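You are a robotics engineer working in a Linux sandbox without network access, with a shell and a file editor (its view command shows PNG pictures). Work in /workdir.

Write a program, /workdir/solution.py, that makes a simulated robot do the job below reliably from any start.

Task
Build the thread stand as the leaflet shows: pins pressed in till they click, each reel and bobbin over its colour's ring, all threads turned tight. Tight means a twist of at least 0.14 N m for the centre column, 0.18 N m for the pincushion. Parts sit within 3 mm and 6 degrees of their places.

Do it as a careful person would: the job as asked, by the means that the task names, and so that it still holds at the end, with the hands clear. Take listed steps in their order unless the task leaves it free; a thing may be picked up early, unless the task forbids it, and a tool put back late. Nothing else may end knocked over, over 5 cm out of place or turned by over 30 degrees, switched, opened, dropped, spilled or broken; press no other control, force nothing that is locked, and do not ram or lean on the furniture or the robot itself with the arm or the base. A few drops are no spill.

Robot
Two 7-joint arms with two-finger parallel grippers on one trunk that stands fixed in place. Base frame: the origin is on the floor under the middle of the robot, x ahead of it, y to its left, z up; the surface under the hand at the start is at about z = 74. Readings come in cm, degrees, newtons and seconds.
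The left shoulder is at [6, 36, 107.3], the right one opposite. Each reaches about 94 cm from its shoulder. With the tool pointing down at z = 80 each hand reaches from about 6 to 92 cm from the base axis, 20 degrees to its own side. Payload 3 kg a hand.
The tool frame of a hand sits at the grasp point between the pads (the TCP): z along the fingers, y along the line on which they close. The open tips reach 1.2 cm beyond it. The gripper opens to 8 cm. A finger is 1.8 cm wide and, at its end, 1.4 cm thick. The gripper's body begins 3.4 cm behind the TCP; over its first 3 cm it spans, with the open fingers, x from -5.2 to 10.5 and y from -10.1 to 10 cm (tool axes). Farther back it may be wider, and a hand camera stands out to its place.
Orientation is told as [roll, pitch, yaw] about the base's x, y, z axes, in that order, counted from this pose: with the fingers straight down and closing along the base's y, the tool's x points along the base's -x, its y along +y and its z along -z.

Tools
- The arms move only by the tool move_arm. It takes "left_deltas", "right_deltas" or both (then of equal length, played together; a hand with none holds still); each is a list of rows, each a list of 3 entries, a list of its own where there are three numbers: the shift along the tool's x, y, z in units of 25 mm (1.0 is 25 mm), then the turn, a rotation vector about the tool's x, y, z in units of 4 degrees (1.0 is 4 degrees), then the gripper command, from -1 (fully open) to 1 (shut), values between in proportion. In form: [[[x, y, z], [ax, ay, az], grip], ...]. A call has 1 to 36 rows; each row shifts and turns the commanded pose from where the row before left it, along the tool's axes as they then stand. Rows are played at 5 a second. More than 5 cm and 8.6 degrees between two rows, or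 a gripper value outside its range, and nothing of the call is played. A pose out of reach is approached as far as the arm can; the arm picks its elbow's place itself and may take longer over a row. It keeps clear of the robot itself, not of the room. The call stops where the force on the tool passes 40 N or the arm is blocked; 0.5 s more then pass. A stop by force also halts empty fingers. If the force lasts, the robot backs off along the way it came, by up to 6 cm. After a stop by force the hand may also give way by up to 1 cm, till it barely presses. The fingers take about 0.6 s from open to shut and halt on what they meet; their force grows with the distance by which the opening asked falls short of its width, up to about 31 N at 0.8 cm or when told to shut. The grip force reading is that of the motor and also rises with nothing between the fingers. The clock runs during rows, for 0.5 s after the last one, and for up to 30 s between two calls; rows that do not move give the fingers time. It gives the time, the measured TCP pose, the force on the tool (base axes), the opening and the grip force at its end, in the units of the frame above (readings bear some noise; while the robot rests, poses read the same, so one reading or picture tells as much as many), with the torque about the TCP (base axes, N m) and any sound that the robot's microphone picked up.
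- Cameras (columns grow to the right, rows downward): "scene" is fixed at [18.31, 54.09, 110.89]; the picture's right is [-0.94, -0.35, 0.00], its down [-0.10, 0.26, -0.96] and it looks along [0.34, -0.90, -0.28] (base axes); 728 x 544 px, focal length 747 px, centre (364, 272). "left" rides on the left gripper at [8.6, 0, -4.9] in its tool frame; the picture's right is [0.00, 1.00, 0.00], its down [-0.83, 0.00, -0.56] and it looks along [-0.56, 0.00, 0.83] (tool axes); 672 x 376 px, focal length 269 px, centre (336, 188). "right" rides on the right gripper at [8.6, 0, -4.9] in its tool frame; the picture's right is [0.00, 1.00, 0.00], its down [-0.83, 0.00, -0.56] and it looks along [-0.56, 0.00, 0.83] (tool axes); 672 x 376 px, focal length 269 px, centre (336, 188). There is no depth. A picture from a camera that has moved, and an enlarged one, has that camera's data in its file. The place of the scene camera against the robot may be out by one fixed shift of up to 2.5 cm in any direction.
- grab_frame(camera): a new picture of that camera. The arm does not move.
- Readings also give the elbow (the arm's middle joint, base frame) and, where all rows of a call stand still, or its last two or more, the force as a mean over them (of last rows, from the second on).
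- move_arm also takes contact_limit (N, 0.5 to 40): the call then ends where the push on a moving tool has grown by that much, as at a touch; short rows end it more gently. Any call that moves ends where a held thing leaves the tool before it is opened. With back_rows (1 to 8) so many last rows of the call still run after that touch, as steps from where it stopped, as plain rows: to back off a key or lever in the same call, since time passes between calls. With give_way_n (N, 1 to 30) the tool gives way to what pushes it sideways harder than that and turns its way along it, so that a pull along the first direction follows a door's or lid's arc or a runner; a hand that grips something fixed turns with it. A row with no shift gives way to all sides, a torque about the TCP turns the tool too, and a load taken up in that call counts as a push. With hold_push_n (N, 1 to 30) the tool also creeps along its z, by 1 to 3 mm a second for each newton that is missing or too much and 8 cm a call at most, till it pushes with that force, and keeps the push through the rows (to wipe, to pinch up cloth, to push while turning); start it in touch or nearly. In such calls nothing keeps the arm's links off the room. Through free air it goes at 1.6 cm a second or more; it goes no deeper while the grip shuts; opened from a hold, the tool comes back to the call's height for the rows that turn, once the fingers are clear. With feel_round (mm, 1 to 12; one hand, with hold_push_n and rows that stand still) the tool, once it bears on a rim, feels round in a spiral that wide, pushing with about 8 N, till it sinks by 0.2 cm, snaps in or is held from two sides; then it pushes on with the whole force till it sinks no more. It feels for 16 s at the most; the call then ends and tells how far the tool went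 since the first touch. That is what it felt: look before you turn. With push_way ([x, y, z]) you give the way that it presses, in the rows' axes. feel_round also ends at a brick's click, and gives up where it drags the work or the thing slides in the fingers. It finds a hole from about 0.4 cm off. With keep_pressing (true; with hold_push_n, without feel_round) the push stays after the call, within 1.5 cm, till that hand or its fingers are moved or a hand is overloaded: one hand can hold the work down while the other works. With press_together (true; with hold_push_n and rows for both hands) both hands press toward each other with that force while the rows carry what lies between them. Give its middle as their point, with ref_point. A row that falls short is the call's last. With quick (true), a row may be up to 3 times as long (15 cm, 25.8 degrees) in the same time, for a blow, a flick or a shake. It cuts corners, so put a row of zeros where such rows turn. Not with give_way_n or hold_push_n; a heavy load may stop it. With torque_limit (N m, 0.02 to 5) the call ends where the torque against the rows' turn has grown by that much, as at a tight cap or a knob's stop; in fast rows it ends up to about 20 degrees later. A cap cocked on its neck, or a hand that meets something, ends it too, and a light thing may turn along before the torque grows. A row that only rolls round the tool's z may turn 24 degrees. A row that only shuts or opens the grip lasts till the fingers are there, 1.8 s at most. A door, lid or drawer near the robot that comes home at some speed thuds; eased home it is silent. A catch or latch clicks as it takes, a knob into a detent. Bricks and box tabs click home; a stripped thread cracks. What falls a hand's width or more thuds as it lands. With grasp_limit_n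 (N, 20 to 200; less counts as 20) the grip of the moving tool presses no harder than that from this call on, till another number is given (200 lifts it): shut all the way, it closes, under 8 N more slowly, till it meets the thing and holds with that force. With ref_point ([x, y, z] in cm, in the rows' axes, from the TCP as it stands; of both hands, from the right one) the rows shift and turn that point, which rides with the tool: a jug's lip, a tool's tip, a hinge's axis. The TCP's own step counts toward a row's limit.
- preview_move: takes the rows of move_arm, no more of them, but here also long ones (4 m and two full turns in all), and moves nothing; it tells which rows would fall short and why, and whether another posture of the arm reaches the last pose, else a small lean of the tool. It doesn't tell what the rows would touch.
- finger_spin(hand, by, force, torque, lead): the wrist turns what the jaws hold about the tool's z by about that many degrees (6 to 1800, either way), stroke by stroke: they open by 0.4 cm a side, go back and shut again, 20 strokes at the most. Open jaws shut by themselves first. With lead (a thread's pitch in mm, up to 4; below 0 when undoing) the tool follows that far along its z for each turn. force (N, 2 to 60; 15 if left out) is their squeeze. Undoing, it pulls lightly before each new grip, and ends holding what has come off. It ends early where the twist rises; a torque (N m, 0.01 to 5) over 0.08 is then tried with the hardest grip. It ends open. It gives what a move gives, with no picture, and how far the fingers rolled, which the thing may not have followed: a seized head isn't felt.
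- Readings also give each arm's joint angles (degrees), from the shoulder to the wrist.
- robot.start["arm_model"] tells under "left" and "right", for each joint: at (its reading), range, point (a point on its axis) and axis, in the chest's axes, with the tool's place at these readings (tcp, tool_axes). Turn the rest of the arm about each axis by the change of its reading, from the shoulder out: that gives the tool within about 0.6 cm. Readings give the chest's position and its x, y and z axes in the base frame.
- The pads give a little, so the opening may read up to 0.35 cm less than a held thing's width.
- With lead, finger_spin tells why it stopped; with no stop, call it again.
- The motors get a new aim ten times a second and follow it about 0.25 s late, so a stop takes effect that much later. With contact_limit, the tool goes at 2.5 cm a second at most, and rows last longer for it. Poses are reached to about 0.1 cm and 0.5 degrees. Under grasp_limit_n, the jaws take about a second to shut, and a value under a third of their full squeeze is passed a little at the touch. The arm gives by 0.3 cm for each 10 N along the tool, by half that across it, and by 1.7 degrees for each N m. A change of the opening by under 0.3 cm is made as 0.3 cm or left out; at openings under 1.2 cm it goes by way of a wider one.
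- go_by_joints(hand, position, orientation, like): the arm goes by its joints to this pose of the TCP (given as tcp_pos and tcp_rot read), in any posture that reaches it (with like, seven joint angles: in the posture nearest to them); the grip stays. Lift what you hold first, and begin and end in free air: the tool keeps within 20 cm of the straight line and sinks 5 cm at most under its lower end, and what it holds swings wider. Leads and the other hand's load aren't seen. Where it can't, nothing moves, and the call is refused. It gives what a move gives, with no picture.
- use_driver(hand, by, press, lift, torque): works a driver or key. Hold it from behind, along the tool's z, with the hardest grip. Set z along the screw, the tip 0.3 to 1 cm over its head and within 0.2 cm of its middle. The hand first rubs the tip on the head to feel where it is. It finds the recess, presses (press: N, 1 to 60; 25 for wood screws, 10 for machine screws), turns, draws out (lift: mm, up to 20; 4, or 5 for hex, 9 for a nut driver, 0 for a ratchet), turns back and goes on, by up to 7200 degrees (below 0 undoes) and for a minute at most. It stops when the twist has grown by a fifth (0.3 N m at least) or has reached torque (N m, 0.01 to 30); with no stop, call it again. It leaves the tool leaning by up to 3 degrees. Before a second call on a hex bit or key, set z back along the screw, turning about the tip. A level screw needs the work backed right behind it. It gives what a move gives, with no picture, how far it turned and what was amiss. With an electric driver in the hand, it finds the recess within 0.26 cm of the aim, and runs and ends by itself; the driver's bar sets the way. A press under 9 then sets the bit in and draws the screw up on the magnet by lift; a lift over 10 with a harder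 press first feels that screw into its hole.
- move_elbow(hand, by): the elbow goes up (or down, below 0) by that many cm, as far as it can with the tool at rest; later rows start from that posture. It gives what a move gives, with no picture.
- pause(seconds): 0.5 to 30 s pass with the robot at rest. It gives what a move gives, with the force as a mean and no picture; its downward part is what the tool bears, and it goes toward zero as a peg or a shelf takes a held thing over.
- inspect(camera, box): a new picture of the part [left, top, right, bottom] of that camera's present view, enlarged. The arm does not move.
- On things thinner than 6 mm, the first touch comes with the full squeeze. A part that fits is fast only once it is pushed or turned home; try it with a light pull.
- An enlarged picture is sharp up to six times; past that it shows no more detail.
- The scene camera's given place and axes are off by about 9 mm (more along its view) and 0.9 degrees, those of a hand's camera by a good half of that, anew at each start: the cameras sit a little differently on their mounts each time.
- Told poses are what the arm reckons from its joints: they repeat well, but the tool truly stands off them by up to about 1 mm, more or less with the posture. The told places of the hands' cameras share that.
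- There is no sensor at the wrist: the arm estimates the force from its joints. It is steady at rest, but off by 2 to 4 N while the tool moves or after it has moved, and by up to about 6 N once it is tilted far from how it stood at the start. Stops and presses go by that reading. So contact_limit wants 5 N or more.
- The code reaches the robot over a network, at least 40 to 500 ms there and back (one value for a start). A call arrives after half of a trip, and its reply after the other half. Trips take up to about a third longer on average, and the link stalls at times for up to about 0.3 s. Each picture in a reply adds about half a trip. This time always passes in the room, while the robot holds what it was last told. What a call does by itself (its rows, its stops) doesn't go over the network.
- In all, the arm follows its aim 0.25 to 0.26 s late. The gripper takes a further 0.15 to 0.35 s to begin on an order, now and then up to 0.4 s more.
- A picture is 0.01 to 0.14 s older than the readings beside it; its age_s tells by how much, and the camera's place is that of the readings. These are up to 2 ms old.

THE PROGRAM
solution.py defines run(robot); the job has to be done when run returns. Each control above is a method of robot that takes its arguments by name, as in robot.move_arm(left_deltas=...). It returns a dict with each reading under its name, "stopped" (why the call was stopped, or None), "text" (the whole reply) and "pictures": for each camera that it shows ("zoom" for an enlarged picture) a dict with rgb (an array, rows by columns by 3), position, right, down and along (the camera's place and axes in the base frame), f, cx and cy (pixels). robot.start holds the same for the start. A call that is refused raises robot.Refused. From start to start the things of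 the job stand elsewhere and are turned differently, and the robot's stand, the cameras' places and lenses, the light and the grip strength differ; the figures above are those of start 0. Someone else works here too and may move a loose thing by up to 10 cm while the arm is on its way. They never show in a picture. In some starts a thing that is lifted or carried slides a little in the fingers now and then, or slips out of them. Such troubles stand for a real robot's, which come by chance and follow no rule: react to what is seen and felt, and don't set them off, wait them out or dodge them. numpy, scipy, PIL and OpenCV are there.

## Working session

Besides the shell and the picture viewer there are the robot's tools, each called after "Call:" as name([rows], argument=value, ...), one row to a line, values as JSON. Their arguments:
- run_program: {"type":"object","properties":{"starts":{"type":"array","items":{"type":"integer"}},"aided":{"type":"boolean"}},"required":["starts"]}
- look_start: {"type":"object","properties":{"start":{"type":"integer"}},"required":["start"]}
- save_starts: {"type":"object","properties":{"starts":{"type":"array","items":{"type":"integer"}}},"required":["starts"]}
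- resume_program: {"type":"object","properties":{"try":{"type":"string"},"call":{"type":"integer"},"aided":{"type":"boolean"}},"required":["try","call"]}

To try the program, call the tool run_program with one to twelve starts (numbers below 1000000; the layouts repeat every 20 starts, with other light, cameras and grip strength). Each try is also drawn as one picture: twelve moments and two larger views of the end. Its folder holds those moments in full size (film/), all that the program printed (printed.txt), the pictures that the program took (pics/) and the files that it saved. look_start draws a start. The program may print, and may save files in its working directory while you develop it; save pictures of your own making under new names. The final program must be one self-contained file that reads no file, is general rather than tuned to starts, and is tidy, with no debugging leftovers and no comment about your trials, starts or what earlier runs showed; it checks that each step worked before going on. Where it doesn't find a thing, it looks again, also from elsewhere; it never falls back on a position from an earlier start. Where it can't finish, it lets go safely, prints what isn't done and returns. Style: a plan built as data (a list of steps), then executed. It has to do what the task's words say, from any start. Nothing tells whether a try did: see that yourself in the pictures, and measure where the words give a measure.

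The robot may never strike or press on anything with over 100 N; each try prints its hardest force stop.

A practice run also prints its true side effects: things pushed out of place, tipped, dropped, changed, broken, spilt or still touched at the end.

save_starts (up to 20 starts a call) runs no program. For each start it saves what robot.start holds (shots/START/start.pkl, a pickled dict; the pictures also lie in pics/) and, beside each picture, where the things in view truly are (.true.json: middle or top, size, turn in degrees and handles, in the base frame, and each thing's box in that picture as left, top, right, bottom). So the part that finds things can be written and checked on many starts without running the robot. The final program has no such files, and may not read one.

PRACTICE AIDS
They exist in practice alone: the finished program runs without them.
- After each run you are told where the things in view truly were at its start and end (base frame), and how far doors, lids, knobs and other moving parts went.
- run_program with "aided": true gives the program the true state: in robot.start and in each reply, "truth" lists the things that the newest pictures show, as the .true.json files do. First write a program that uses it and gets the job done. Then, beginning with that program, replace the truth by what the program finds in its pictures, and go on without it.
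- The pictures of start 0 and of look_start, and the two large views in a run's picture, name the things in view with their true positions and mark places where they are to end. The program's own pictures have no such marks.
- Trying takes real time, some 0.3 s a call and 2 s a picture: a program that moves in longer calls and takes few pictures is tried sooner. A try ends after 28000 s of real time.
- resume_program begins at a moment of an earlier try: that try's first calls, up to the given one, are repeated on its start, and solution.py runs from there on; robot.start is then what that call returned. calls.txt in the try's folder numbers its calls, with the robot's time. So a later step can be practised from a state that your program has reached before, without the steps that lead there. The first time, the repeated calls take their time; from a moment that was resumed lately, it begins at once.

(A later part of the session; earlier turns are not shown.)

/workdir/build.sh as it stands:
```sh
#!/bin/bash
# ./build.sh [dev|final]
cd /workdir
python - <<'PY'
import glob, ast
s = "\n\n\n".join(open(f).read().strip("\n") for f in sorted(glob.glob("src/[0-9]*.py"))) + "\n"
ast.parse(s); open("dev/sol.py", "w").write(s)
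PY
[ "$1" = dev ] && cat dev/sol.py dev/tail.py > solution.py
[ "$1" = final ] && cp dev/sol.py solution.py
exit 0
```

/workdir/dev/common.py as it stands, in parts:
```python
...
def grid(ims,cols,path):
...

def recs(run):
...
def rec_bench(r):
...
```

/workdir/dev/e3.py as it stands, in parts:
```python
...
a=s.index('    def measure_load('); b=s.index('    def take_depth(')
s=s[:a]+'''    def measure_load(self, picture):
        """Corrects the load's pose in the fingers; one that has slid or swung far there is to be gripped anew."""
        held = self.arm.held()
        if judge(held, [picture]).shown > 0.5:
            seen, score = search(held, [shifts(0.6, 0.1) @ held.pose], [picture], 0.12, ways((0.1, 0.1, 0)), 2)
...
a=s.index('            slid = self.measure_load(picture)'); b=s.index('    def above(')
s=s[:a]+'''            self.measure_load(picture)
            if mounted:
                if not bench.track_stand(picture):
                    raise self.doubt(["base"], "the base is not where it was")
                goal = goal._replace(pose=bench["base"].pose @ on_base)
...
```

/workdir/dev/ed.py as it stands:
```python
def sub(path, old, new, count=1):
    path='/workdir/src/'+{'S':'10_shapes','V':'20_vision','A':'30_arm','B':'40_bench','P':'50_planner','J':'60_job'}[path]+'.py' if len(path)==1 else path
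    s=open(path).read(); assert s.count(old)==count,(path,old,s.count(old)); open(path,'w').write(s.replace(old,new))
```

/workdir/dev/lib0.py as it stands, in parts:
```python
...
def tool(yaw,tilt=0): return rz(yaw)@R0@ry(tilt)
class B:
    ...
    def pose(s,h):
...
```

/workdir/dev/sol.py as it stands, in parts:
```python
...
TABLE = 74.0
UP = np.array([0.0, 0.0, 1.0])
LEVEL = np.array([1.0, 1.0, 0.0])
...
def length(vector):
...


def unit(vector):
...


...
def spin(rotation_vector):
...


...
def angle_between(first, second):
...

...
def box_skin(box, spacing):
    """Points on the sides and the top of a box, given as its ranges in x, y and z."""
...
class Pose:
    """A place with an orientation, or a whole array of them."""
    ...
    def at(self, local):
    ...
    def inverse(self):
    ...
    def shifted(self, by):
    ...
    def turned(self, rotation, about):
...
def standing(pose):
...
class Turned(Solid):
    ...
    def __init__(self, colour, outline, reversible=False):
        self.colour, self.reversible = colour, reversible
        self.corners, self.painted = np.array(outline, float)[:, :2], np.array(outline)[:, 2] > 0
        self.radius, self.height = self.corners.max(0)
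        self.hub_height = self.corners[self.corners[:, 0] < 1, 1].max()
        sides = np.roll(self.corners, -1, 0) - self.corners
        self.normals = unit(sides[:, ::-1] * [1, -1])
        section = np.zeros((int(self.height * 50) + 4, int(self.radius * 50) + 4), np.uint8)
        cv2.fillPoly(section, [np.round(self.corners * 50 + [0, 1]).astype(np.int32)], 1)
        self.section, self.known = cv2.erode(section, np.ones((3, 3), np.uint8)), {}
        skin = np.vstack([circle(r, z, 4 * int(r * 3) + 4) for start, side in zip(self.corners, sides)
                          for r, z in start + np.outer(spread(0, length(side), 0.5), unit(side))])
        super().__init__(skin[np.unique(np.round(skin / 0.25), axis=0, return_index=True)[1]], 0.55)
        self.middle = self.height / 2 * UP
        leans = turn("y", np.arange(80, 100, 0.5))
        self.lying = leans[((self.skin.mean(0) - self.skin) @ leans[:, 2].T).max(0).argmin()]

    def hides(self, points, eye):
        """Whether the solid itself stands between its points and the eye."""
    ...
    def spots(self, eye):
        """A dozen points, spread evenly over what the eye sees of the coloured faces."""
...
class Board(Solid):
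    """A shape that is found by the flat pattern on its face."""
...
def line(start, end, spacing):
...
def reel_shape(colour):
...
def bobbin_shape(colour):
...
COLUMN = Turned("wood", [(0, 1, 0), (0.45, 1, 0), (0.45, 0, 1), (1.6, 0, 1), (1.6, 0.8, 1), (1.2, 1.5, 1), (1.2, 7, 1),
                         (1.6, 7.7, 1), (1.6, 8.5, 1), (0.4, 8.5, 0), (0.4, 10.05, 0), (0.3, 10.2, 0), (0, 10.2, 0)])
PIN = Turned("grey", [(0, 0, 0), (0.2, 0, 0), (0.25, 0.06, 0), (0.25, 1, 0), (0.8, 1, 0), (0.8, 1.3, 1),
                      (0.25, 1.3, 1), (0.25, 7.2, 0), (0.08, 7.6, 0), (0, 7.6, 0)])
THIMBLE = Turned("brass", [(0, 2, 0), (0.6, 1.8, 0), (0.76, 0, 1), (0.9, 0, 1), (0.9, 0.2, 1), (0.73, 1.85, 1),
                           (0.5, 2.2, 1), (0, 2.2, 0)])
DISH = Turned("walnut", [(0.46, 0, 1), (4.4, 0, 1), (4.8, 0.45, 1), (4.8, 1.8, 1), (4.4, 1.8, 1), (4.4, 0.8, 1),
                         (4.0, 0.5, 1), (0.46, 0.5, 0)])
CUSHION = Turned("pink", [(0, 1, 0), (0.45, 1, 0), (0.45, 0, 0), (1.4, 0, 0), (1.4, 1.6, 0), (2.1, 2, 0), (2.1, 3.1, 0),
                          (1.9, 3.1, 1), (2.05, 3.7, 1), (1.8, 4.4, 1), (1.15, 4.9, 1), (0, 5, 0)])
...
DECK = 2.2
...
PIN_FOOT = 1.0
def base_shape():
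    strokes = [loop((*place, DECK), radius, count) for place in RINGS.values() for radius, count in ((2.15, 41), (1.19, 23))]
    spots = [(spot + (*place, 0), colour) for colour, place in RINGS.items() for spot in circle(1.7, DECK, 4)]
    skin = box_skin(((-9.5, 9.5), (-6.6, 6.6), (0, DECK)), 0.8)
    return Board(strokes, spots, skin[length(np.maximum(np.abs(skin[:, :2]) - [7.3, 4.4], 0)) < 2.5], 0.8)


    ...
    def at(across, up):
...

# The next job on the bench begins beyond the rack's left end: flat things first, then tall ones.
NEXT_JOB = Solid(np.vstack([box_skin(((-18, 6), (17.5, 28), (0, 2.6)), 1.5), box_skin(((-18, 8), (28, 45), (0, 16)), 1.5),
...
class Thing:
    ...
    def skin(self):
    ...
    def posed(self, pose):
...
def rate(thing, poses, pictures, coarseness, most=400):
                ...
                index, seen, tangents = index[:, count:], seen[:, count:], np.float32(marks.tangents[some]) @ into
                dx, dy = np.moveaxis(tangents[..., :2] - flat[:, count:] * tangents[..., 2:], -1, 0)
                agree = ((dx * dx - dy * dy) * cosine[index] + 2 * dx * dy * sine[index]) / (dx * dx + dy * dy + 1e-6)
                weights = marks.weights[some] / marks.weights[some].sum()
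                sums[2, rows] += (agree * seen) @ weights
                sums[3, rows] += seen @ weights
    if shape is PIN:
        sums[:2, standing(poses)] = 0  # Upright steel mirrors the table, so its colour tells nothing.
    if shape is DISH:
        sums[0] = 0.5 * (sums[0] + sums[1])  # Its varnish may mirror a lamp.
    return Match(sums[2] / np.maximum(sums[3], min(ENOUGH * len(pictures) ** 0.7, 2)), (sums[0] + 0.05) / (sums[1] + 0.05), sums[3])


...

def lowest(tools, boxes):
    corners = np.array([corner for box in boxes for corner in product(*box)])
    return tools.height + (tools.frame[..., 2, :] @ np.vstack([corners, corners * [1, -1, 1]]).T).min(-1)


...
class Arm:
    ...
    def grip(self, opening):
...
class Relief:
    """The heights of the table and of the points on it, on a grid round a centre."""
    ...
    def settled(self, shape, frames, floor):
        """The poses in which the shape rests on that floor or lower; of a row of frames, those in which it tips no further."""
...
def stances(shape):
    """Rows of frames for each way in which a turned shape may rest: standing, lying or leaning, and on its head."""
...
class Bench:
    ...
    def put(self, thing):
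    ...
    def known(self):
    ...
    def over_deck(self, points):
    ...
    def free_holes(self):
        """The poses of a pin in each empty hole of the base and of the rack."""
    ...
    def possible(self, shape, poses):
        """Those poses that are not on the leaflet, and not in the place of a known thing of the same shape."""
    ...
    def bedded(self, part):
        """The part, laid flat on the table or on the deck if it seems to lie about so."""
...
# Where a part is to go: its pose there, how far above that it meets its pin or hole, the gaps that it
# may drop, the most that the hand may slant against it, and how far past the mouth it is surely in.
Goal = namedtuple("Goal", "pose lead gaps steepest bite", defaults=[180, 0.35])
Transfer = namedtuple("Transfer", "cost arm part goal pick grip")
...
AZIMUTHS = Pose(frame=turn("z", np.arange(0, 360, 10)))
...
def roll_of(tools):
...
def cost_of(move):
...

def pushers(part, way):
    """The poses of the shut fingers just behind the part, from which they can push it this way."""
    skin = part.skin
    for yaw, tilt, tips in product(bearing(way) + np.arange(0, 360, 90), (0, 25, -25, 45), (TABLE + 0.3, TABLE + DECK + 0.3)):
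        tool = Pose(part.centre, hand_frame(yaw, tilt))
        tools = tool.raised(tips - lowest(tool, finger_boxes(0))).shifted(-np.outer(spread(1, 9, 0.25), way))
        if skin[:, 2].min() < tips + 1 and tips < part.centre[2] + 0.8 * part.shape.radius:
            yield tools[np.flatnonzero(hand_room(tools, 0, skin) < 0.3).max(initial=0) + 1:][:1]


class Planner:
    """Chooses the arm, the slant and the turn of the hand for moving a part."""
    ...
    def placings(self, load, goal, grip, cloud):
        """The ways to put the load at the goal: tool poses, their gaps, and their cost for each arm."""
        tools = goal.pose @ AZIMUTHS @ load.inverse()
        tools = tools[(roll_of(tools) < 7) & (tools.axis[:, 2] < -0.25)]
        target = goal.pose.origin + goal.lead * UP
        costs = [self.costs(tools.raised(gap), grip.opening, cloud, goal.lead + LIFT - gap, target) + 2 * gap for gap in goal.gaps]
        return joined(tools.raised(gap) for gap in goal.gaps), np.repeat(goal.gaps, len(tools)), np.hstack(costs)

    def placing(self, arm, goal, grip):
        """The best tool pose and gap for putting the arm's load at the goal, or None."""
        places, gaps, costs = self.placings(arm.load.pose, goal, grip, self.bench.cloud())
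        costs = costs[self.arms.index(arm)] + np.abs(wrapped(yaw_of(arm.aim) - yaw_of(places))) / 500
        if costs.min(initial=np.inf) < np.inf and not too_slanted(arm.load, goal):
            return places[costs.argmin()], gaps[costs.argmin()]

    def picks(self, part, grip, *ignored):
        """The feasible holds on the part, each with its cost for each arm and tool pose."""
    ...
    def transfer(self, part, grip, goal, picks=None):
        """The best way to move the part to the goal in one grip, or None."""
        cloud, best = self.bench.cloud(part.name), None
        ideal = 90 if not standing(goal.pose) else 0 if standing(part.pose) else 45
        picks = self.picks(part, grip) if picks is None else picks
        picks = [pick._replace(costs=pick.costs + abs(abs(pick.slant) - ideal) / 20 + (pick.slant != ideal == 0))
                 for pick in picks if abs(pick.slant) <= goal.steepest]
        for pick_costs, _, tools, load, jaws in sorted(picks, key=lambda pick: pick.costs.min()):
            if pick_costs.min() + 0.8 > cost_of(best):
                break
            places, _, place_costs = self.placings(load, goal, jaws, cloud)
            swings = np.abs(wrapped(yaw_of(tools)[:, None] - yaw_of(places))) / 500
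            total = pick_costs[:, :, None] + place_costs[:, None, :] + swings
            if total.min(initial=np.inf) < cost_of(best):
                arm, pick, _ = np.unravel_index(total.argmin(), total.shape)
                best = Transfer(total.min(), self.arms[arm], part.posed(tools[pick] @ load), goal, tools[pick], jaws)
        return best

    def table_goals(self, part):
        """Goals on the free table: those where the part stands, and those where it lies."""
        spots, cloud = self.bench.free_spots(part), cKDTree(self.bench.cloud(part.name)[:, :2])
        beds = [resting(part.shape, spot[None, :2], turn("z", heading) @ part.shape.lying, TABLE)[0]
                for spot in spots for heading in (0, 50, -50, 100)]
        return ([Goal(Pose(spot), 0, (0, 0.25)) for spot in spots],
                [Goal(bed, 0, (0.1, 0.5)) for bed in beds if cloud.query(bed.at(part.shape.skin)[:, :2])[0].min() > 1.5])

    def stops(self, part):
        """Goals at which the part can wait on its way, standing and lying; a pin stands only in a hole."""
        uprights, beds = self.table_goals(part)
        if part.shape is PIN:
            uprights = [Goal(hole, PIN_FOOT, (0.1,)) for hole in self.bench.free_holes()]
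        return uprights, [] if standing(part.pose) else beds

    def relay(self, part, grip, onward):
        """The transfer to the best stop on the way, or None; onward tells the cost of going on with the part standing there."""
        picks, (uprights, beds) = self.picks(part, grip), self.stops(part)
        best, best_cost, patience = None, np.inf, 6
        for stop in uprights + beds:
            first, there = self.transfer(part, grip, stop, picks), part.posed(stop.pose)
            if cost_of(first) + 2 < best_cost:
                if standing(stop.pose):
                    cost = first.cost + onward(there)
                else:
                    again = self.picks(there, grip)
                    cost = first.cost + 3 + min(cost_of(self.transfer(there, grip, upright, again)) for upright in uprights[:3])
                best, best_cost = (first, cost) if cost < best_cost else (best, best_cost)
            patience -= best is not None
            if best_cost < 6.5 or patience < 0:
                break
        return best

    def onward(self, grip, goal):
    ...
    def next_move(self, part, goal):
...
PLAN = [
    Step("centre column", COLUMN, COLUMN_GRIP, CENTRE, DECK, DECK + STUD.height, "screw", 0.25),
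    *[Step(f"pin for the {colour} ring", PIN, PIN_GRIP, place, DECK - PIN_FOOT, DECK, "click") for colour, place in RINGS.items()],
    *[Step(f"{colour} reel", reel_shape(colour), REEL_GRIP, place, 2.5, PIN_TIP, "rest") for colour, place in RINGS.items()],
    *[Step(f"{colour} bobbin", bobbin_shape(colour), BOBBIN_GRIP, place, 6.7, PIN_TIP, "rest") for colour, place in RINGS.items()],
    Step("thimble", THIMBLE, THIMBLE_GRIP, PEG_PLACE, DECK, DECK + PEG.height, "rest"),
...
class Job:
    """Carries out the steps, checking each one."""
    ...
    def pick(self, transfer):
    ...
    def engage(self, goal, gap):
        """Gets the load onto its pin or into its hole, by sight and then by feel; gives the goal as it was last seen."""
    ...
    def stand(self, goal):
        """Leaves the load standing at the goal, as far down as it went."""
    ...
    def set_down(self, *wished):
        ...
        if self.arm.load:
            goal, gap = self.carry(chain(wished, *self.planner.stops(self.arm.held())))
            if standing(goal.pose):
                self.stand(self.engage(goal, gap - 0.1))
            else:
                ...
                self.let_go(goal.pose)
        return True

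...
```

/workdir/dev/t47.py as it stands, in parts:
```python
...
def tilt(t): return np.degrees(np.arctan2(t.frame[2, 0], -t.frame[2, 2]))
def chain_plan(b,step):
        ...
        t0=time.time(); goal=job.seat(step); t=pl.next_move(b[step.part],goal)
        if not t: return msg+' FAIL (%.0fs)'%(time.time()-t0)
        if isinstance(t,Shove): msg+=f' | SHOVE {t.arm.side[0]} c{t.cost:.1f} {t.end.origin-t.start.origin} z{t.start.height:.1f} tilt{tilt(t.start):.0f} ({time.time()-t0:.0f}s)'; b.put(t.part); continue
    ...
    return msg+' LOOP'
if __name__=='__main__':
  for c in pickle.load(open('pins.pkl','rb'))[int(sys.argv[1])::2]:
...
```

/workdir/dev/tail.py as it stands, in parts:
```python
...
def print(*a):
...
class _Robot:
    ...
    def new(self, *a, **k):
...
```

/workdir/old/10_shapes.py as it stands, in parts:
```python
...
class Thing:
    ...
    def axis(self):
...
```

View /workdir/pics/b.png

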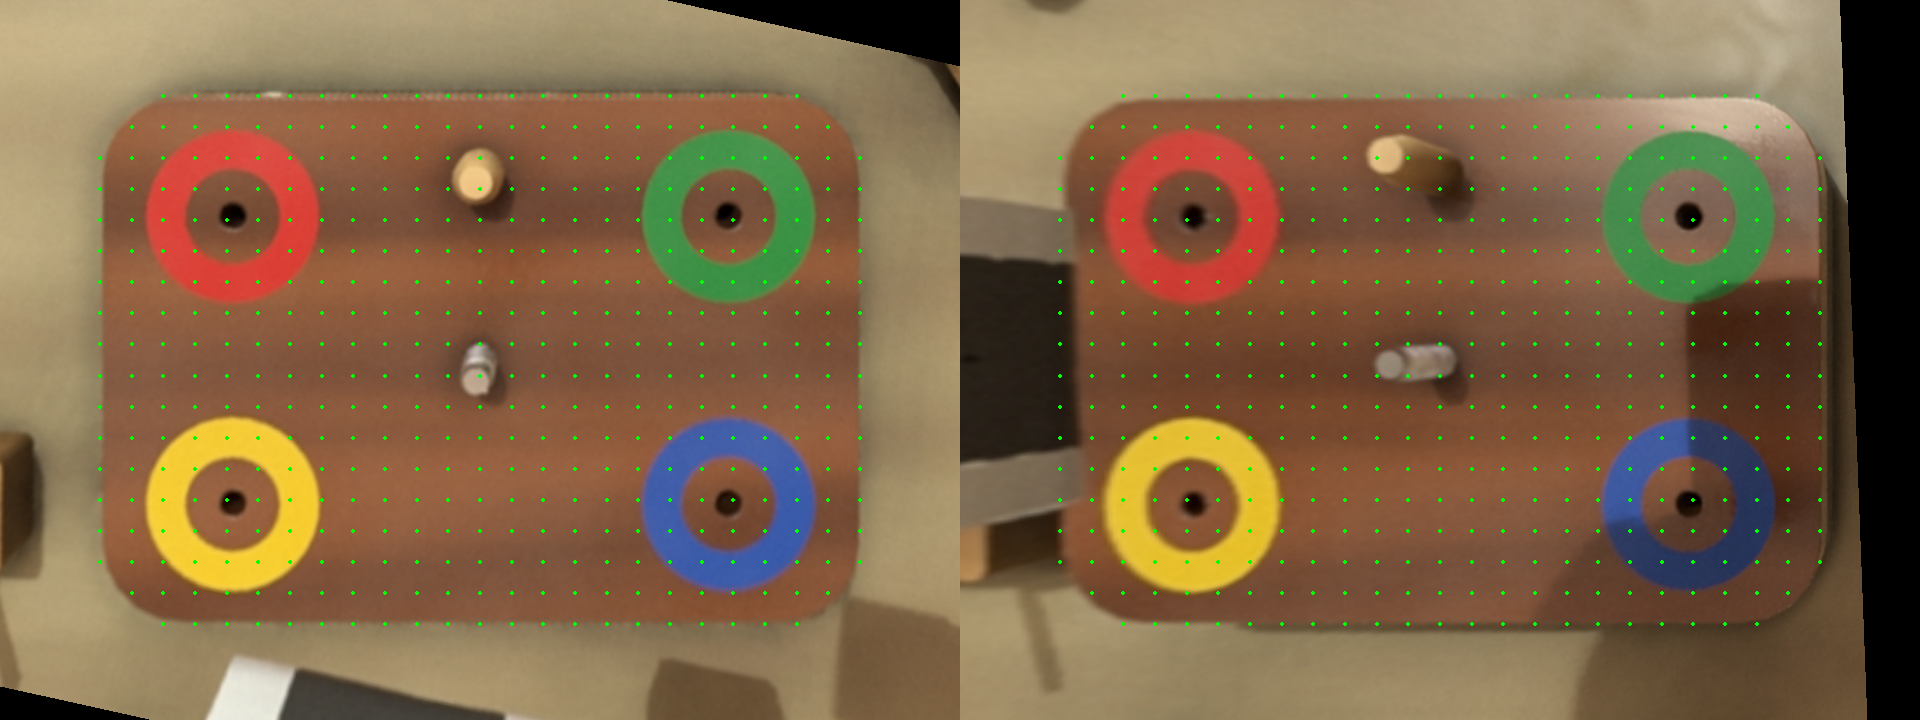

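```bash
cd /workdir/dev && cat > e90.py <<'E'
from ed import sub
sub('S','''    skin = box_skin(((-9.5, 9.5), (-6.6, 6.6), (0, DECK)), 0.8)
    return Board(strokes, spots, skin[length(np.maximum(np.abs(skin[:, :2]) - [7.3, 4.4], 0)) < 2.5], 0.8)''',
'''    skin = box_skin(((-9.5, 9.5), (-6.6, 6.6), (0, DECK)), 0.8)
    corners = skin - np.clip(skin, (-7.5, -4.6, 0), (7.5, 4.6, DECK))
    return Board(strokes, spots, skin - unit(corners) * np.maximum(length(corners) - 2, 0)[:, None], 0.8)''')
sub('S','''        self.lying = leans[((self.skin.mean(0) - self.skin) @ leans[:, 2].T).max(0).argmin()]
''','''        self.lying = leans[((self.skin.mean(0) - self.skin) @ leans[:, 2].T).max(0).argmin()]
        self.tipping_angle = np.degrees(np.arctan2(self.corners[self.corners[:, 1] == 0, 0].max(), self.skin[:, 2].mean()))
''')
sub('V','''    if shape is DISH:
''','''    if shape is CUSHION:
        sums[:2, poses.axis[:, 2] < -0.95] = 0  # On its head, it has its cloth in the shade.
    if shape is DISH:
''')
sub('A','''def lowest(tools, boxes):''','''def tilt_of(tool):
    return np.degrees(np.arctan2(tool.frame[..., 2, 0], -tool.frame[..., 2, 2]))


def lowest(tools, boxes):''')
sub('P','''# may drop, the most that the hand may slant against it, and how far past the mouth it is surely in.
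Goal = namedtuple("Goal", "pose lead gaps steepest bite", defaults=[180, 0.35])''',
'''# may drop, the most that the hand may slant against it, how far past the mouth it is surely in, and
# the lean at which it may be let go, to rock into that pose by itself.
Goal = namedtuple("Goal", "pose lead gaps steepest bite lean", defaults=[180, 0.35, 0])''')
sub('P','''def pushers(part, way):''','''def leaning(tools, load, lean):
    """The tool poses, each nearer to upright by up to that lean, with the load tipped onto its edge on the table."""
    tipped = tools.turned(spin(-np.clip(tilt_of(tools), -lean, lean)[:, None] * tools.frame[..., 1]), tools.origin)
    edges = load.skin[(tipped.frame[:, 2] @ load.skin.T).argmin(1)]
    return tipped.shifted(tools.at(edges) * LEVEL + TABLE * UP - tipped.at(edges))


def pushers(part, way):''')
sub('P','''        tools = goal.pose @ AZIMUTHS @ load.inverse()
        tools = tools[(roll_of(tools) < 7)''','''        tools = goal.pose @ AZIMUTHS @ load.pose.inverse()
        tools = leaning(tools, load, goal.lean) if goal.lean else tools
        tools = tools[(roll_of(tools) < 7)''')
sub('P','self.placings(arm.load.pose, goal, grip, self.bench.cloud())','self.placings(arm.load, goal, grip, self.bench.cloud())')
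sub('P','self.placings(load, goal, jaws, cloud)','self.placings(part.posed(load), goal, jaws, cloud)')
sub('P','''        return ([Goal(Pose(spot), 0, (0, 0.25)) for spot in spots],
                [Goal(bed, 0, (0.1, 0.5)) for bed in beds if cloud.query(bed.at(part.shape.skin)[:, :2])[0].min() > 1.5])

    def stops(self, part):
        """Goals at which the part can wait on its way, standing and lying; a pin stands only in a hole."""
        uprights, beds = self.table_goals(part)
        if part.shape is PIN:
            uprights = [Goal(hole, PIN_FOOT, (0.1,)) for hole in self.bench.free_holes()]
        return uprights, [] if standing(part.pose) else beds
''','''        return ([Goal(Pose(spot), 0, (0, 0.25)) for spot in spots],
                [Goal(bed, 0, (0.1, 0.5), lean=30 * (part.pose.axis[2] < -0.9))
                 for bed in beds if cloud.query(bed.at(part.shape.skin)[:, :2])[0].min() > 1.5])

    def stops(self, part):
        """Goals at which the part can wait on its way: stood up, rocked upright, or lying. A pin stands only in a hole."""
        uprights, beds = self.table_goals(part)
        rockers = [goal._replace(lean=0.65 * part.shape.tipping_angle) for goal in uprights]
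        if part.shape is PIN:
            uprights, rockers = [Goal(hole, PIN_FOOT, (0.1,)) for hole in self.bench.free_holes()], []
        return (uprights, [], []) if standing(part.pose) else (uprights, rockers, beds)
''')
sub('P','''        picks, (uprights, beds) = self.picks(part, grip), self.stops(part)
        best, best_cost, patience = None, np.inf, 6
        for stop in uprights + beds:
            first, there = self.transfer(part, grip, stop, picks), part.posed(stop.pose)
            if cost_of(first) + 2 < best_cost:
                if standing(stop.pose):
                    cost = first.cost + onward(there)
                else:
                    again = self.picks(there, grip)
                    cost = first.cost + 3 + min(cost_of(self.transfer(there, grip, upright, again)) for upright in uprights[:3])
''','''        picks, (uprights, rockers, beds) = self.picks(part, grip), self.stops(part)
        best, best_cost, patience = None, np.inf, 6
        for stop in uprights + rockers + beds:
            first, there = self.transfer(part, grip, stop, picks), part.posed(stop.pose)
            if cost_of(first) + 2 < best_cost:
                if standing(stop.pose):
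                    cost = first.cost + 2 * bool(stop.lean) + onward(there)
                else:
                    again, ends = self.picks(there, grip), (rockers or uprights)[:3]
                    cost = first.cost + 5 + min(cost_of(self.transfer(there, grip, end, again)) for end in ends)
''')
sub('J','''            if standing(goal.pose):
                self.stand(self.engage(goal, gap - 0.1))''','''            if standing(goal.pose) and not goal.lean:
                self.stand(self.engage(goal, gap - 0.1))''')
E
python e90.py && cd .. && ./build.sh && cat > dev/t73.py <<'E'
# planner on randomly fallen parts
from common import *
from t47 import R, tilt
np.set_printoptions(precision=1,suppress=True,linewidth=220)
RUNS=[d.split('/')[-2] for d in sorted(glob.glob('/workdir/runs/0[23][157]_*/recs.pkl'))]
def sample(kind,seed):
    rng=np.random.default_rng(seed)
    while True:
        run=RUNS[rng.integers(len(RUNS))]; RR=pickle.load(open(f'/workdir/runs/{run}/recs.pkl','rb'))
        steps=[s for s in PLAN if kind in s.part and (kind!='pin' or s.shape is PIN)]; step=steps[rng.integers(len(steps))]
        rs=[r for r in RR if r['load'] and r['load'][0]==step.part]
        first=[r for r in RR if r['tag'].startswith('pick')]
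        if not rs or not first: continue
        b0=rec_bench(first[0]); r=rs[-1]; b=rec_bench(r); b.work_area=b0.work_area
        if b0[step.part].pose is None or b['base'].pose is None or b['rack'].pose is None: continue
        seat=b['base'].pose.at((*step.place,0)); c=seat+(b0[step.part].centre-seat)*rng.random()+rng.normal(0,4,3); c[2]=TABLE
        if c[0]<b0.work_area[:,0].min()-5: continue
        rows=stances(step.shape); u=rng.random()
        if step.shape in (COLUMN,PIN): row=rows[0][rng.integers(len(rows[0]))]
        elif u<(0.5 if kind in('bobbin',) else 1 if kind=='dish' else 0.15): row=rows[0][0]
        elif kind=='cushion' and u>0.7: row=rows[2][0]
        else: row=rows[1][rng.integers(len(rows[1]))]
        cloud=b.cloud('next job'); rel=Relief(cloud[cloud[:,2]<TABLE+DECK+8],c,5,0.35)
        poses=b.possible(step.shape,rel.settled(step.shape,row,TABLE+DECK))
        if len(row)>1 and step.shape is not PIN: poses=poses[np.abs(poses.axis[:,2])<0.15]
        tree=cKDTree(cloud)
        for i in np.argsort(length((poses.at(step.shape.middle)-c)*LEVEL))[:300]:
            part=b[step.part].posed(poses[i]); low=part.skin[:,2].min(); on=b.over_deck(part.skin)
            tall=cKDTree(cloud[cloud[:,2]>low+0.35])
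            if tall.query(part.skin)[0].min()>0.25 and (step.shape is PIN or (abs(low-TABLE)<0.15 and not on.any()) or (abs(low-TABLE-DECK)<0.15 and on.mean()>0.8)):
                b.put(part if standing(part.pose) else b.bedded(part)); return b,step,run
def chain_plan(b,step):
    job=Job(R); job.bench=b; pl=Planner(b,job.arms,job.planner.grips); msg=''
    for k in range(6):
        t0=time.time(); goal=job.seat(step); t=pl.next_move(b[step.part],goal)
        if not t: return msg+' FAIL (%.0fs)'%(time.time()-t0)
        if isinstance(t,Shove): msg+=f' | SHOVE {t.arm.side[0]} c{t.cost:.1f} ({time.time()-t0:.0f}s)'; b.put(t.part); continue
        where='seat' if t.goal is goal else ('bed' if not standing(t.goal.pose) else 'deck' if b.over_deck(t.goal.pose.origin) else 'rock' if t.goal.lean else 'up')
        load=t.pick.inverse()@t.part.pose
        msg+=f' | {"" if t.part.name==step.part else t.part.name+" "}{t.arm.side[0]} c{t.cost:.1f} t{tilt(t.pick):.0f} sl{angle_between(load.axis,-UP):.0f}{" PINCH" if t.grip.top is None else ""} ->{where} ({time.time()-t0:.0f}s)'
        if t.goal is goal: return msg
        b.put(t.part.posed(t.goal.pose))
    return msg+' LOOP'
if __name__=='__main__':
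    for kind in sys.argv[1].split(','):
        for seed in eval(sys.argv[2]):
            b,step,run=sample(kind,seed); p=b[step.part]
            print(kind,seed,run[-2:],p.centre,f'lean{angle_between(p.pose.axis,UP):.0f}',chain_plan(b,step),flush=True)
E
cd dev; export OMP_NUM_THREADS=1 OPENBLAS_NUM_THREADS=1; python -c "
from common import *
for s in (reel_shape('red'),bobbin_shape('red'),THIMBLE,CUSHION,COLUMN,DISH): print(round(s.tipping_angle), angle_between(s.lying[:,2],UP))"
(timeout 540 python t73.py reel 'range(24)' > o_reel.txt 2>&1 &) ; timeout 540 python t73.py thimble,cushion 'range(12)' > o_th.txt 2>&1; cat o_reel.txt o_th.txt
```

```text
37 89.99999999999999
58 89.99999999999999
40 95.49999999998897
29 89.99999999999999
20 89.99999999999999
82 80.00000000002021
reel 0 69 [58.5 -7.5 75.6] lean90  | r c5.7 t-25 sl65 ->seat (1s)
reel 1 64 [53.7 -2.4 75.6] lean90  | r c4.9 t45 sl45 ->seat (2s)
reel 2 68 [ 61.9 -27.9  77.8] lean90  | yellow reel r c1.7 t0 sl0 ->up (5s) FAIL (5s)
reel 3 68 [ 62.1 -27.9  77.8] lean90  | yellow reel r c1.5 t0 sl0 ->up (5s) FAIL (4s)
reel 4 65 [ 63.9 -10.6  75.6] lean90  | r c7.9 t-12 sl78 ->rock (5s) | r c2.5 t-0 sl0 ->seat (1s)
reel 5 56 [ 63.3 -23.8  75.6] lean90  | yellow bobbin r c6.6 t22 sl22 ->up (4s) | r c6.1 t-25 sl65 ->seat (1s)
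reel 6 64 [50.6 -9.6 75.6] lean90  | r c4.9 t45 sl45 ->seat (1s)
reel 7 70 [ 43.2 -22.7  75.6] lean90  | r c3.8 t45 sl45 ->seat (2s)
reel 8 65 [55.4 -6.9 75.6] lean90  | l c13.4 t-25 sl65 ->seat (1s)
reel 9 64 [ 59.3 -13.6  77.8] lean90  | r c8.0 t-25 sl65 ->seat (1s)
reel 10 67 [ 60.7 -21.7  78.3] lean0  FAIL (5s)
reel 11 58 [ 52.6 -11.4  77.8] lean90  | r c6.7 t30 sl90 PINCH ->bed (10s) | r c8.9 t-25 sl65 ->seat (1s)
reel 12 80 [63.1 10.1 75.6] lean90  | r c4.2 t-12 sl78 ->rock (9s) | r c2.7 t-0 sl0 ->seat (1s)
reel 13 70 [50.4 -5.2 75.6] lean90  | l c13.1 t45 sl45 ->seat (1s)
reel 14 58 [ 43.5 -21.   75.6] lean90  | l c9.9 t45 sl45 ->seat (2s)
reel 15 70 [ 39.9 -22.5  76.1] lean0  | r c3.1 t0 sl0 ->seat (0s)
reel 16 68 [ 70.1 -20.2  77.8] lean90  | r c7.0 t-25 sl65 ->seat (1s)
reel 17 67 [ 62.2 -31.   75.6] lean90  | r c8.3 t-30 sl90 PINCH ->bed (13s) | r c3.6 t45 sl45 ->seat (1s)
reel 18 69 [ 50.7 -14.   77.8] lean90  FAIL (7s)
reel 19 80 [61.6  3.9 75.6] lean90  | r c3.6 t45 sl45 ->seat (1s)
reel 20 69 [ 55.5 -15.7  78.3] lean0  | r c4.2 t0 sl0 ->seat (0s)
reel 21 61 [68.1 -4.8 75.6] lean90  | r c4.9 t0 sl90 PINCH ->bed (18s) | r c5.1 t-25 sl65 ->seat (1s)
reel 22 67 [ 61.9 -14.   77.8] lean90  | l c14.5 t50 sl90 PINCH ->bed (20s) | r c2.6 t45 sl45 ->rock (9s) | r c2.6 t-0 sl0 ->seat (0s)
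reel 23 56 [ 54.  -18.3  77.8] lean90  | red bobbin r c4.1 t0 sl0 ->up (7s) FAIL (5s)
thimble 0 69 [ 48.4 -23.9  77. ] lean95  FAIL (2s)
thimble 1 64 [ 52.8 -37.7  74.8] lean95  | pincushion r c2.2 t0 sl0 ->up (3s) | r c4.1 t-10 sl105 ->bed (6s) | r c2.9 t5 sl90 ->bed (17s) | r c2.1 t5 sl90 ->bed (17s) | r c2.1 t5 sl90 ->bed (15s) | r c2.1 t5 sl90 ->bed (14s) LOOP
thimble 2 68 [ 56.  -43.6  74.8] lean95  | r c3.2 t17 sl78 ->bed (10s) | r c4.4 t40 sl55 ->rock (15s) | l c12.4 t45 sl45 ->seat (1s)
thimble 3 68 [ 59.9 -33.5  77. ] lean90  FAIL (3s)
thimble 4 65 [ 58. -31.  77.] lean95  FAIL (2s)
thimble 5 68 [ 51.6 -47.6  74.8] lean95  | r c4.7 t10 sl105 ->bed (16s) | r c2.6 t17 sl78 ->bed (12s) | r c2.4 t17 sl78 ->bed (13s) | r c2.4 t17 sl78 ->bed (13s) | r c2.4 t17 sl78 ->bed (14s) | r c2.4 t17 sl78 ->bed (16s) LOOP
thimble 6 64 [ 44.9 -26.2  74.8] lean95  | l c9.7 t40 sl55 ->rock (12s) | l c12.4 t45 sl45 ->seat (1s)
thimble 7 70 [ 67.3 -27.1  74.8] lean95  | r c6.6 t10 sl90 PINCH ->bed (8s) | r c5.6 t-17 sl78 ->rock (12s) | l c12.3 t45 sl45 ->seat (1s)
thimble 8 65 [ 37.5 -43.2  74.8] lean95  | r c4.2 t40 sl55 ->rock (10s) | r c7.2 t-22 sl22 ->seat (1s)
thimble 9 64 [ 48.8 -22.4  74.8] lean95  | r c7.1 t0 sl90 PINCH ->bed (13s) | r c4.2 t40 sl55 ->rock (10s) | l c12.4 t45 sl45 ->seat (1s)
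thimble 10 67 [ 61.9 -22.3  77.3] lean0  FAIL (3s)
thimble 11 58 [ 62.6 -21.7  74.8] lean95  FAIL (2s)
cushion 0 69 [ 50.3 -23.9  78.7] lean180  FAIL (0s)
cushion 1 64 [ 60.2 -40.7  76.1] lean90  | r c6.3 t-25 sl65 ->rock (7s) | r c1.5 t0 sl0 ->seat (0s)
cushion 2 68 [ 57.4 -41.4  76.5] lean180  | r c4.5 t45 sl135 ->bed (3s) | r c6.4 t-12 sl78 ->rock (6s) | r c1.4 t0 sl0 ->seat (1s)
cushion 3 68 [ 61.9 -37.1  76.1] lean90  | r c9.9 t-15 sl105 ->bed (8s) | r c7.3 t-35 sl55 ->up (5s) | r c1.4 t-0 sl0 ->seat (1s)
cushion 4 65 [ 67.2 -33.3  76.1] lean90  | r c6.4 t25 sl65 ->bed (8s) | r c7.3 t-35 sl55 ->up (3s) | r c1.6 t0 sl0 ->seat (0s)
cushion 5 68 [ 47.7 -41.8  76.1] lean90  | r c4.0 t45 sl45 ->rock (7s) | r c1.4 t0 sl0 ->seat (0s)
cushion 6 64 [ 50.7 -27.3  76.1] lean90  | l c13.4 t-35 sl55 ->up (2s) | r c1.6 t0 sl0 ->seat (0s)
cushion 7 70 [ 43.  -48.8  76.5] lean180  | r c4.7 t45 sl135 ->bed (2s) | r c6.6 t-25 sl65 ->rock (7s) | r c1.5 t-0 sl0 ->seat (0s)
cushion 8 65 [ 57.7 -47.7  76.1] lean90  | r c5.6 t35 sl55 ->rock (9s) | r c1.5 t-0 sl0 ->seat (1s)
cushion 9 64 [ 53.  -23.3  76.5] lean180  | l c12.2 t45 sl135 ->bed (8s) | r c7.1 t-12 sl78 ->rock (6s) | r c1.4 t-0 sl0 ->seat (0s)
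cushion 10 67 [ 56.9 -24.3  76.5] lean0  | r c8.5 t32 sl32 ->up (2s) | r c1.5 t0 sl0 ->seat (0s)
cushion 11 58 [ 53.1 -31.6  76.5] lean180  | r c6.3 t45 sl135 ->bed (5s) | r c7.2 t-35 sl55 ->up (3s) | r c1.5 t0 sl0 ->seat (1s)
```

```bash
cd /workdir/dev && cat > e91.py <<'E'
from ed import sub
sub('S','from dataclasses import dataclass, replace\n','from dataclasses import dataclass, replace\nfrom functools import cache\n')
sub('P','''        """The transfer to the best stop on the way, or None; onward tells the cost of going on with the part standing there."""
        picks, (uprights, rockers, beds) = self.picks(part, grip), self.stops(part)
        best, best_cost, patience = None, np.inf, 6
        for stop in uprights + rockers + beds:
            first, there = self.transfer(part, grip, stop, picks), part.posed(stop.pose)
            if cost_of(first) + 2 < best_cost:
                if standing(stop.pose):
                    cost = first.cost + 2 * bool(stop.lean) + onward(there)
                else:
                    again, ends = self.picks(there, grip), (rockers or uprights)[:3]
                    cost = first.cost + 5 + min(cost_of(self.transfer(there, grip, end, again)) for end in ends)
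                best, best_cost = (first, cost) if cost < best_cost else (best, best_cost)
''','''        """The transfer to the best stop on the way, or None; onward tells the cost of going on with the part from there."""
        picks, (uprights, rockers, beds) = self.picks(part, grip), self.stops(part)
        best, best_cost, patience = None, np.inf, 6

        @cache
        def direct(pose):
            return onward(part.posed(pose))

        def by_standing_up(there):
            again, ends = self.picks(there, grip), (end for end in rockers or uprights if direct(end.pose) < np.inf)
            return min((cost_of(self.transfer(there, grip, end, again)) + direct(end.pose) for end in islice(ends, 3)), default=np.inf)

        for stop in uprights + rockers + beds:
            if cost_of(first := self.transfer(part, grip, stop, picks)) + 2 < best_cost:
                rest = direct(stop.pose) if standing(stop.pose) else 2 + min(direct(stop.pose), by_standing_up(part.posed(stop.pose)))
                cost = first.cost + 2 * bool(stop.lean) + rest
                best, best_cost = (first, cost) if cost < best_cost else (best, best_cost)
''')
sub('S','import chain, product','import chain, islice, product')
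sub('B','for spot in spots[:8]]','for spot in spots[:12]]')
E
python e91.py && cd .. && ./build.sh && cd dev && cat > t74.py <<'E'
from t73 import *
ims=[]
for kind,seed in eval(sys.argv[1]):
    b,step,run=sample(kind,seed); p=b[step.part]; k=16; inv=b['base'].pose.inverse()
    im=Image.new('RGB',(34*k,28*k),'white'); d=ImageDraw.Draw(im)
    for t in b.known():
        for q in inv.at(t.skin):
            g=int(np.clip(q[2]*22,0,255)); u,v=(q[0]+17)*k,(14-q[1])*k
            d.ellipse([u-1,v-1,u+1,v+1],fill=(0,160,0) if t.name==p.name else (g,120,255-g))
    s=unit(inv.at(np.array([6,-36,74.]))*LEVEL)*12; d.line([17*k,14*k,(17+s[0])*k,(14-s[1])*k],fill='black')
    d.text((3,3),f'{kind} {seed} {run}',fill='black'); ims.append(im)
grid(ims,4,'/workdir/pics/a.png')
E
export OMP_NUM_THREADS=1 OPENBLAS_NUM_THREADS=1; (timeout 500 python t73.py thimble '(1,2,5,6,7,9)' > o_th.txt 2>&1 &); python t74.py "[('reel',2),('reel',10),('reel',18),('reel',23),('thimble',0),('thimble',3),('thimble',4),('thimble',10),('thimble',11),('cushion',0)]"; timeout 400 python t73.py bobbin 'range(24)'; cat o_th.txt
```

```text
bobbin 0 69 [ 58.7 -17.4  75. ] lean90  | r c6.3 t35 sl55 ->seat (1s)
bobbin 1 64 [ 47.1 -26.   74.6] lean0  | r c2.2 t0 sl0 ->seat (0s)
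bobbin 2 68 [ 60.1 -38.8  75. ] lean90  | r c4.8 t-10 sl90 PINCH ->bed (17s) | r c6.5 t35 sl55 ->seat (2s)
bobbin 3 68 [ 59.6 -29.   76.8] lean0  FAIL (3s)
bobbin 4 65 [ 57.4 -39.1  74.6] lean0  | r c3.0 t0 sl0 ->seat (0s)
bobbin 5 56 [ 52.9 -12.3  74.6] lean0  | r c2.9 t0 sl0 ->seat (0s)
bobbin 6 64 [ 48.3 -18.1  74.6] lean0  | r c2.1 t0 sl0 ->seat (1s)
bobbin 7 70 [ 65.3 -18.6  75. ] lean90  | thimble r c2.1 t0 sl0 ->up (3s) FAIL (3s)
bobbin 8 65 [ 62.8 -20.9  76.8] lean0  FAIL (5s)
bobbin 9 64 [ 52.4 -21.9  75. ] lean90  | r c7.8 t45 sl45 ->seat (1s)
bobbin 10 67 [ 59.8 -26.9  76.8] lean0  | r c9.3 t32 sl32 ->seat (0s)
bobbin 11 58 [ 51.3 -30.5  75. ] lean90  | r c7.4 t30 sl90 PINCH ->bed (15s) | r c7.3 t45 sl45 ->seat (1s)
bobbin 12 80 [ 37.6 -30.6  74.6] lean0  | l c13.7 t22 sl22 ->seat (1s)
bobbin 13 70 [46.3  8.9 75. ] lean90  | r c6.4 t-25 sl65 ->seat (2s)
bobbin 14 58 [ 45.2 -38.   75. ] lean90  | r c5.7 t-12 sl78 ->rock (6s) | r c2.1 t-0 sl0 ->seat (1s)
bobbin 15 70 [ 60.2 -18.9  76.8] lean0  FAIL (4s)
bobbin 16 68 [ 70.6 -23.2  77.2] lean90  FAIL (5s)
bobbin 17 67 [ 62.8 -32.   74.6] lean0  | r c3.5 t0 sl0 ->seat (0s)
bobbin 18 69 [ 44.4 -21.4  77.2] lean90  | l c14.7 t45 sl45 ->seat (2s)
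bobbin 19 80 [ 36.6 -35.9  75. ] lean90  | l c15.2 t45 sl45 ->seat (2s)
bobbin 20 69 [ 52.6 -18.7  76.8] lean0  FAIL (3s)
bobbin 21 61 [ 51.5 -33.2  75. ] lean90  | r c5.7 t35 sl55 ->seat (2s)
bobbin 22 67 [ 55.9 -14.6  75. ] lean90  | r c6.2 t-0 sl90 PINCH ->bed (40s) | r c7.0 t45 sl45 ->seat (2s)
bobbin 23 56 [ 62.7 -33.4  75. ] lean90  | r c6.9 t-25 sl65 ->seat (1s)
thimble 1 64 [ 52.8 -37.7  74.8] lean95  | pincushion r c2.2 t0 sl0 ->up (2s) | r c4.1 t-10 sl105 ->bed (12s) | r c4.3 t40 sl55 ->rock (12s) | l c14.1 t45 sl45 ->seat (1s)
thimble 2 68 [ 56.  -43.6  74.8] lean95  | r c3.2 t17 sl78 ->bed (21s) | r c4.4 t40 sl55 ->rock (14s) | l c12.4 t45 sl45 ->seat (1s)
thimble 5 68 [ 51.6 -47.6  74.8] lean95  | r c4.7 t10 sl105 ->bed (21s) | r c3.8 t40 sl55 ->rock (12s) | l c12.4 t45 sl45 ->seat (1s)
thimble 6 64 [ 44.9 -26.2  74.8] lean95  | l c9.7 t40 sl55 ->rock (10s) | l c12.4 t45 sl45 ->seat (1s)
```

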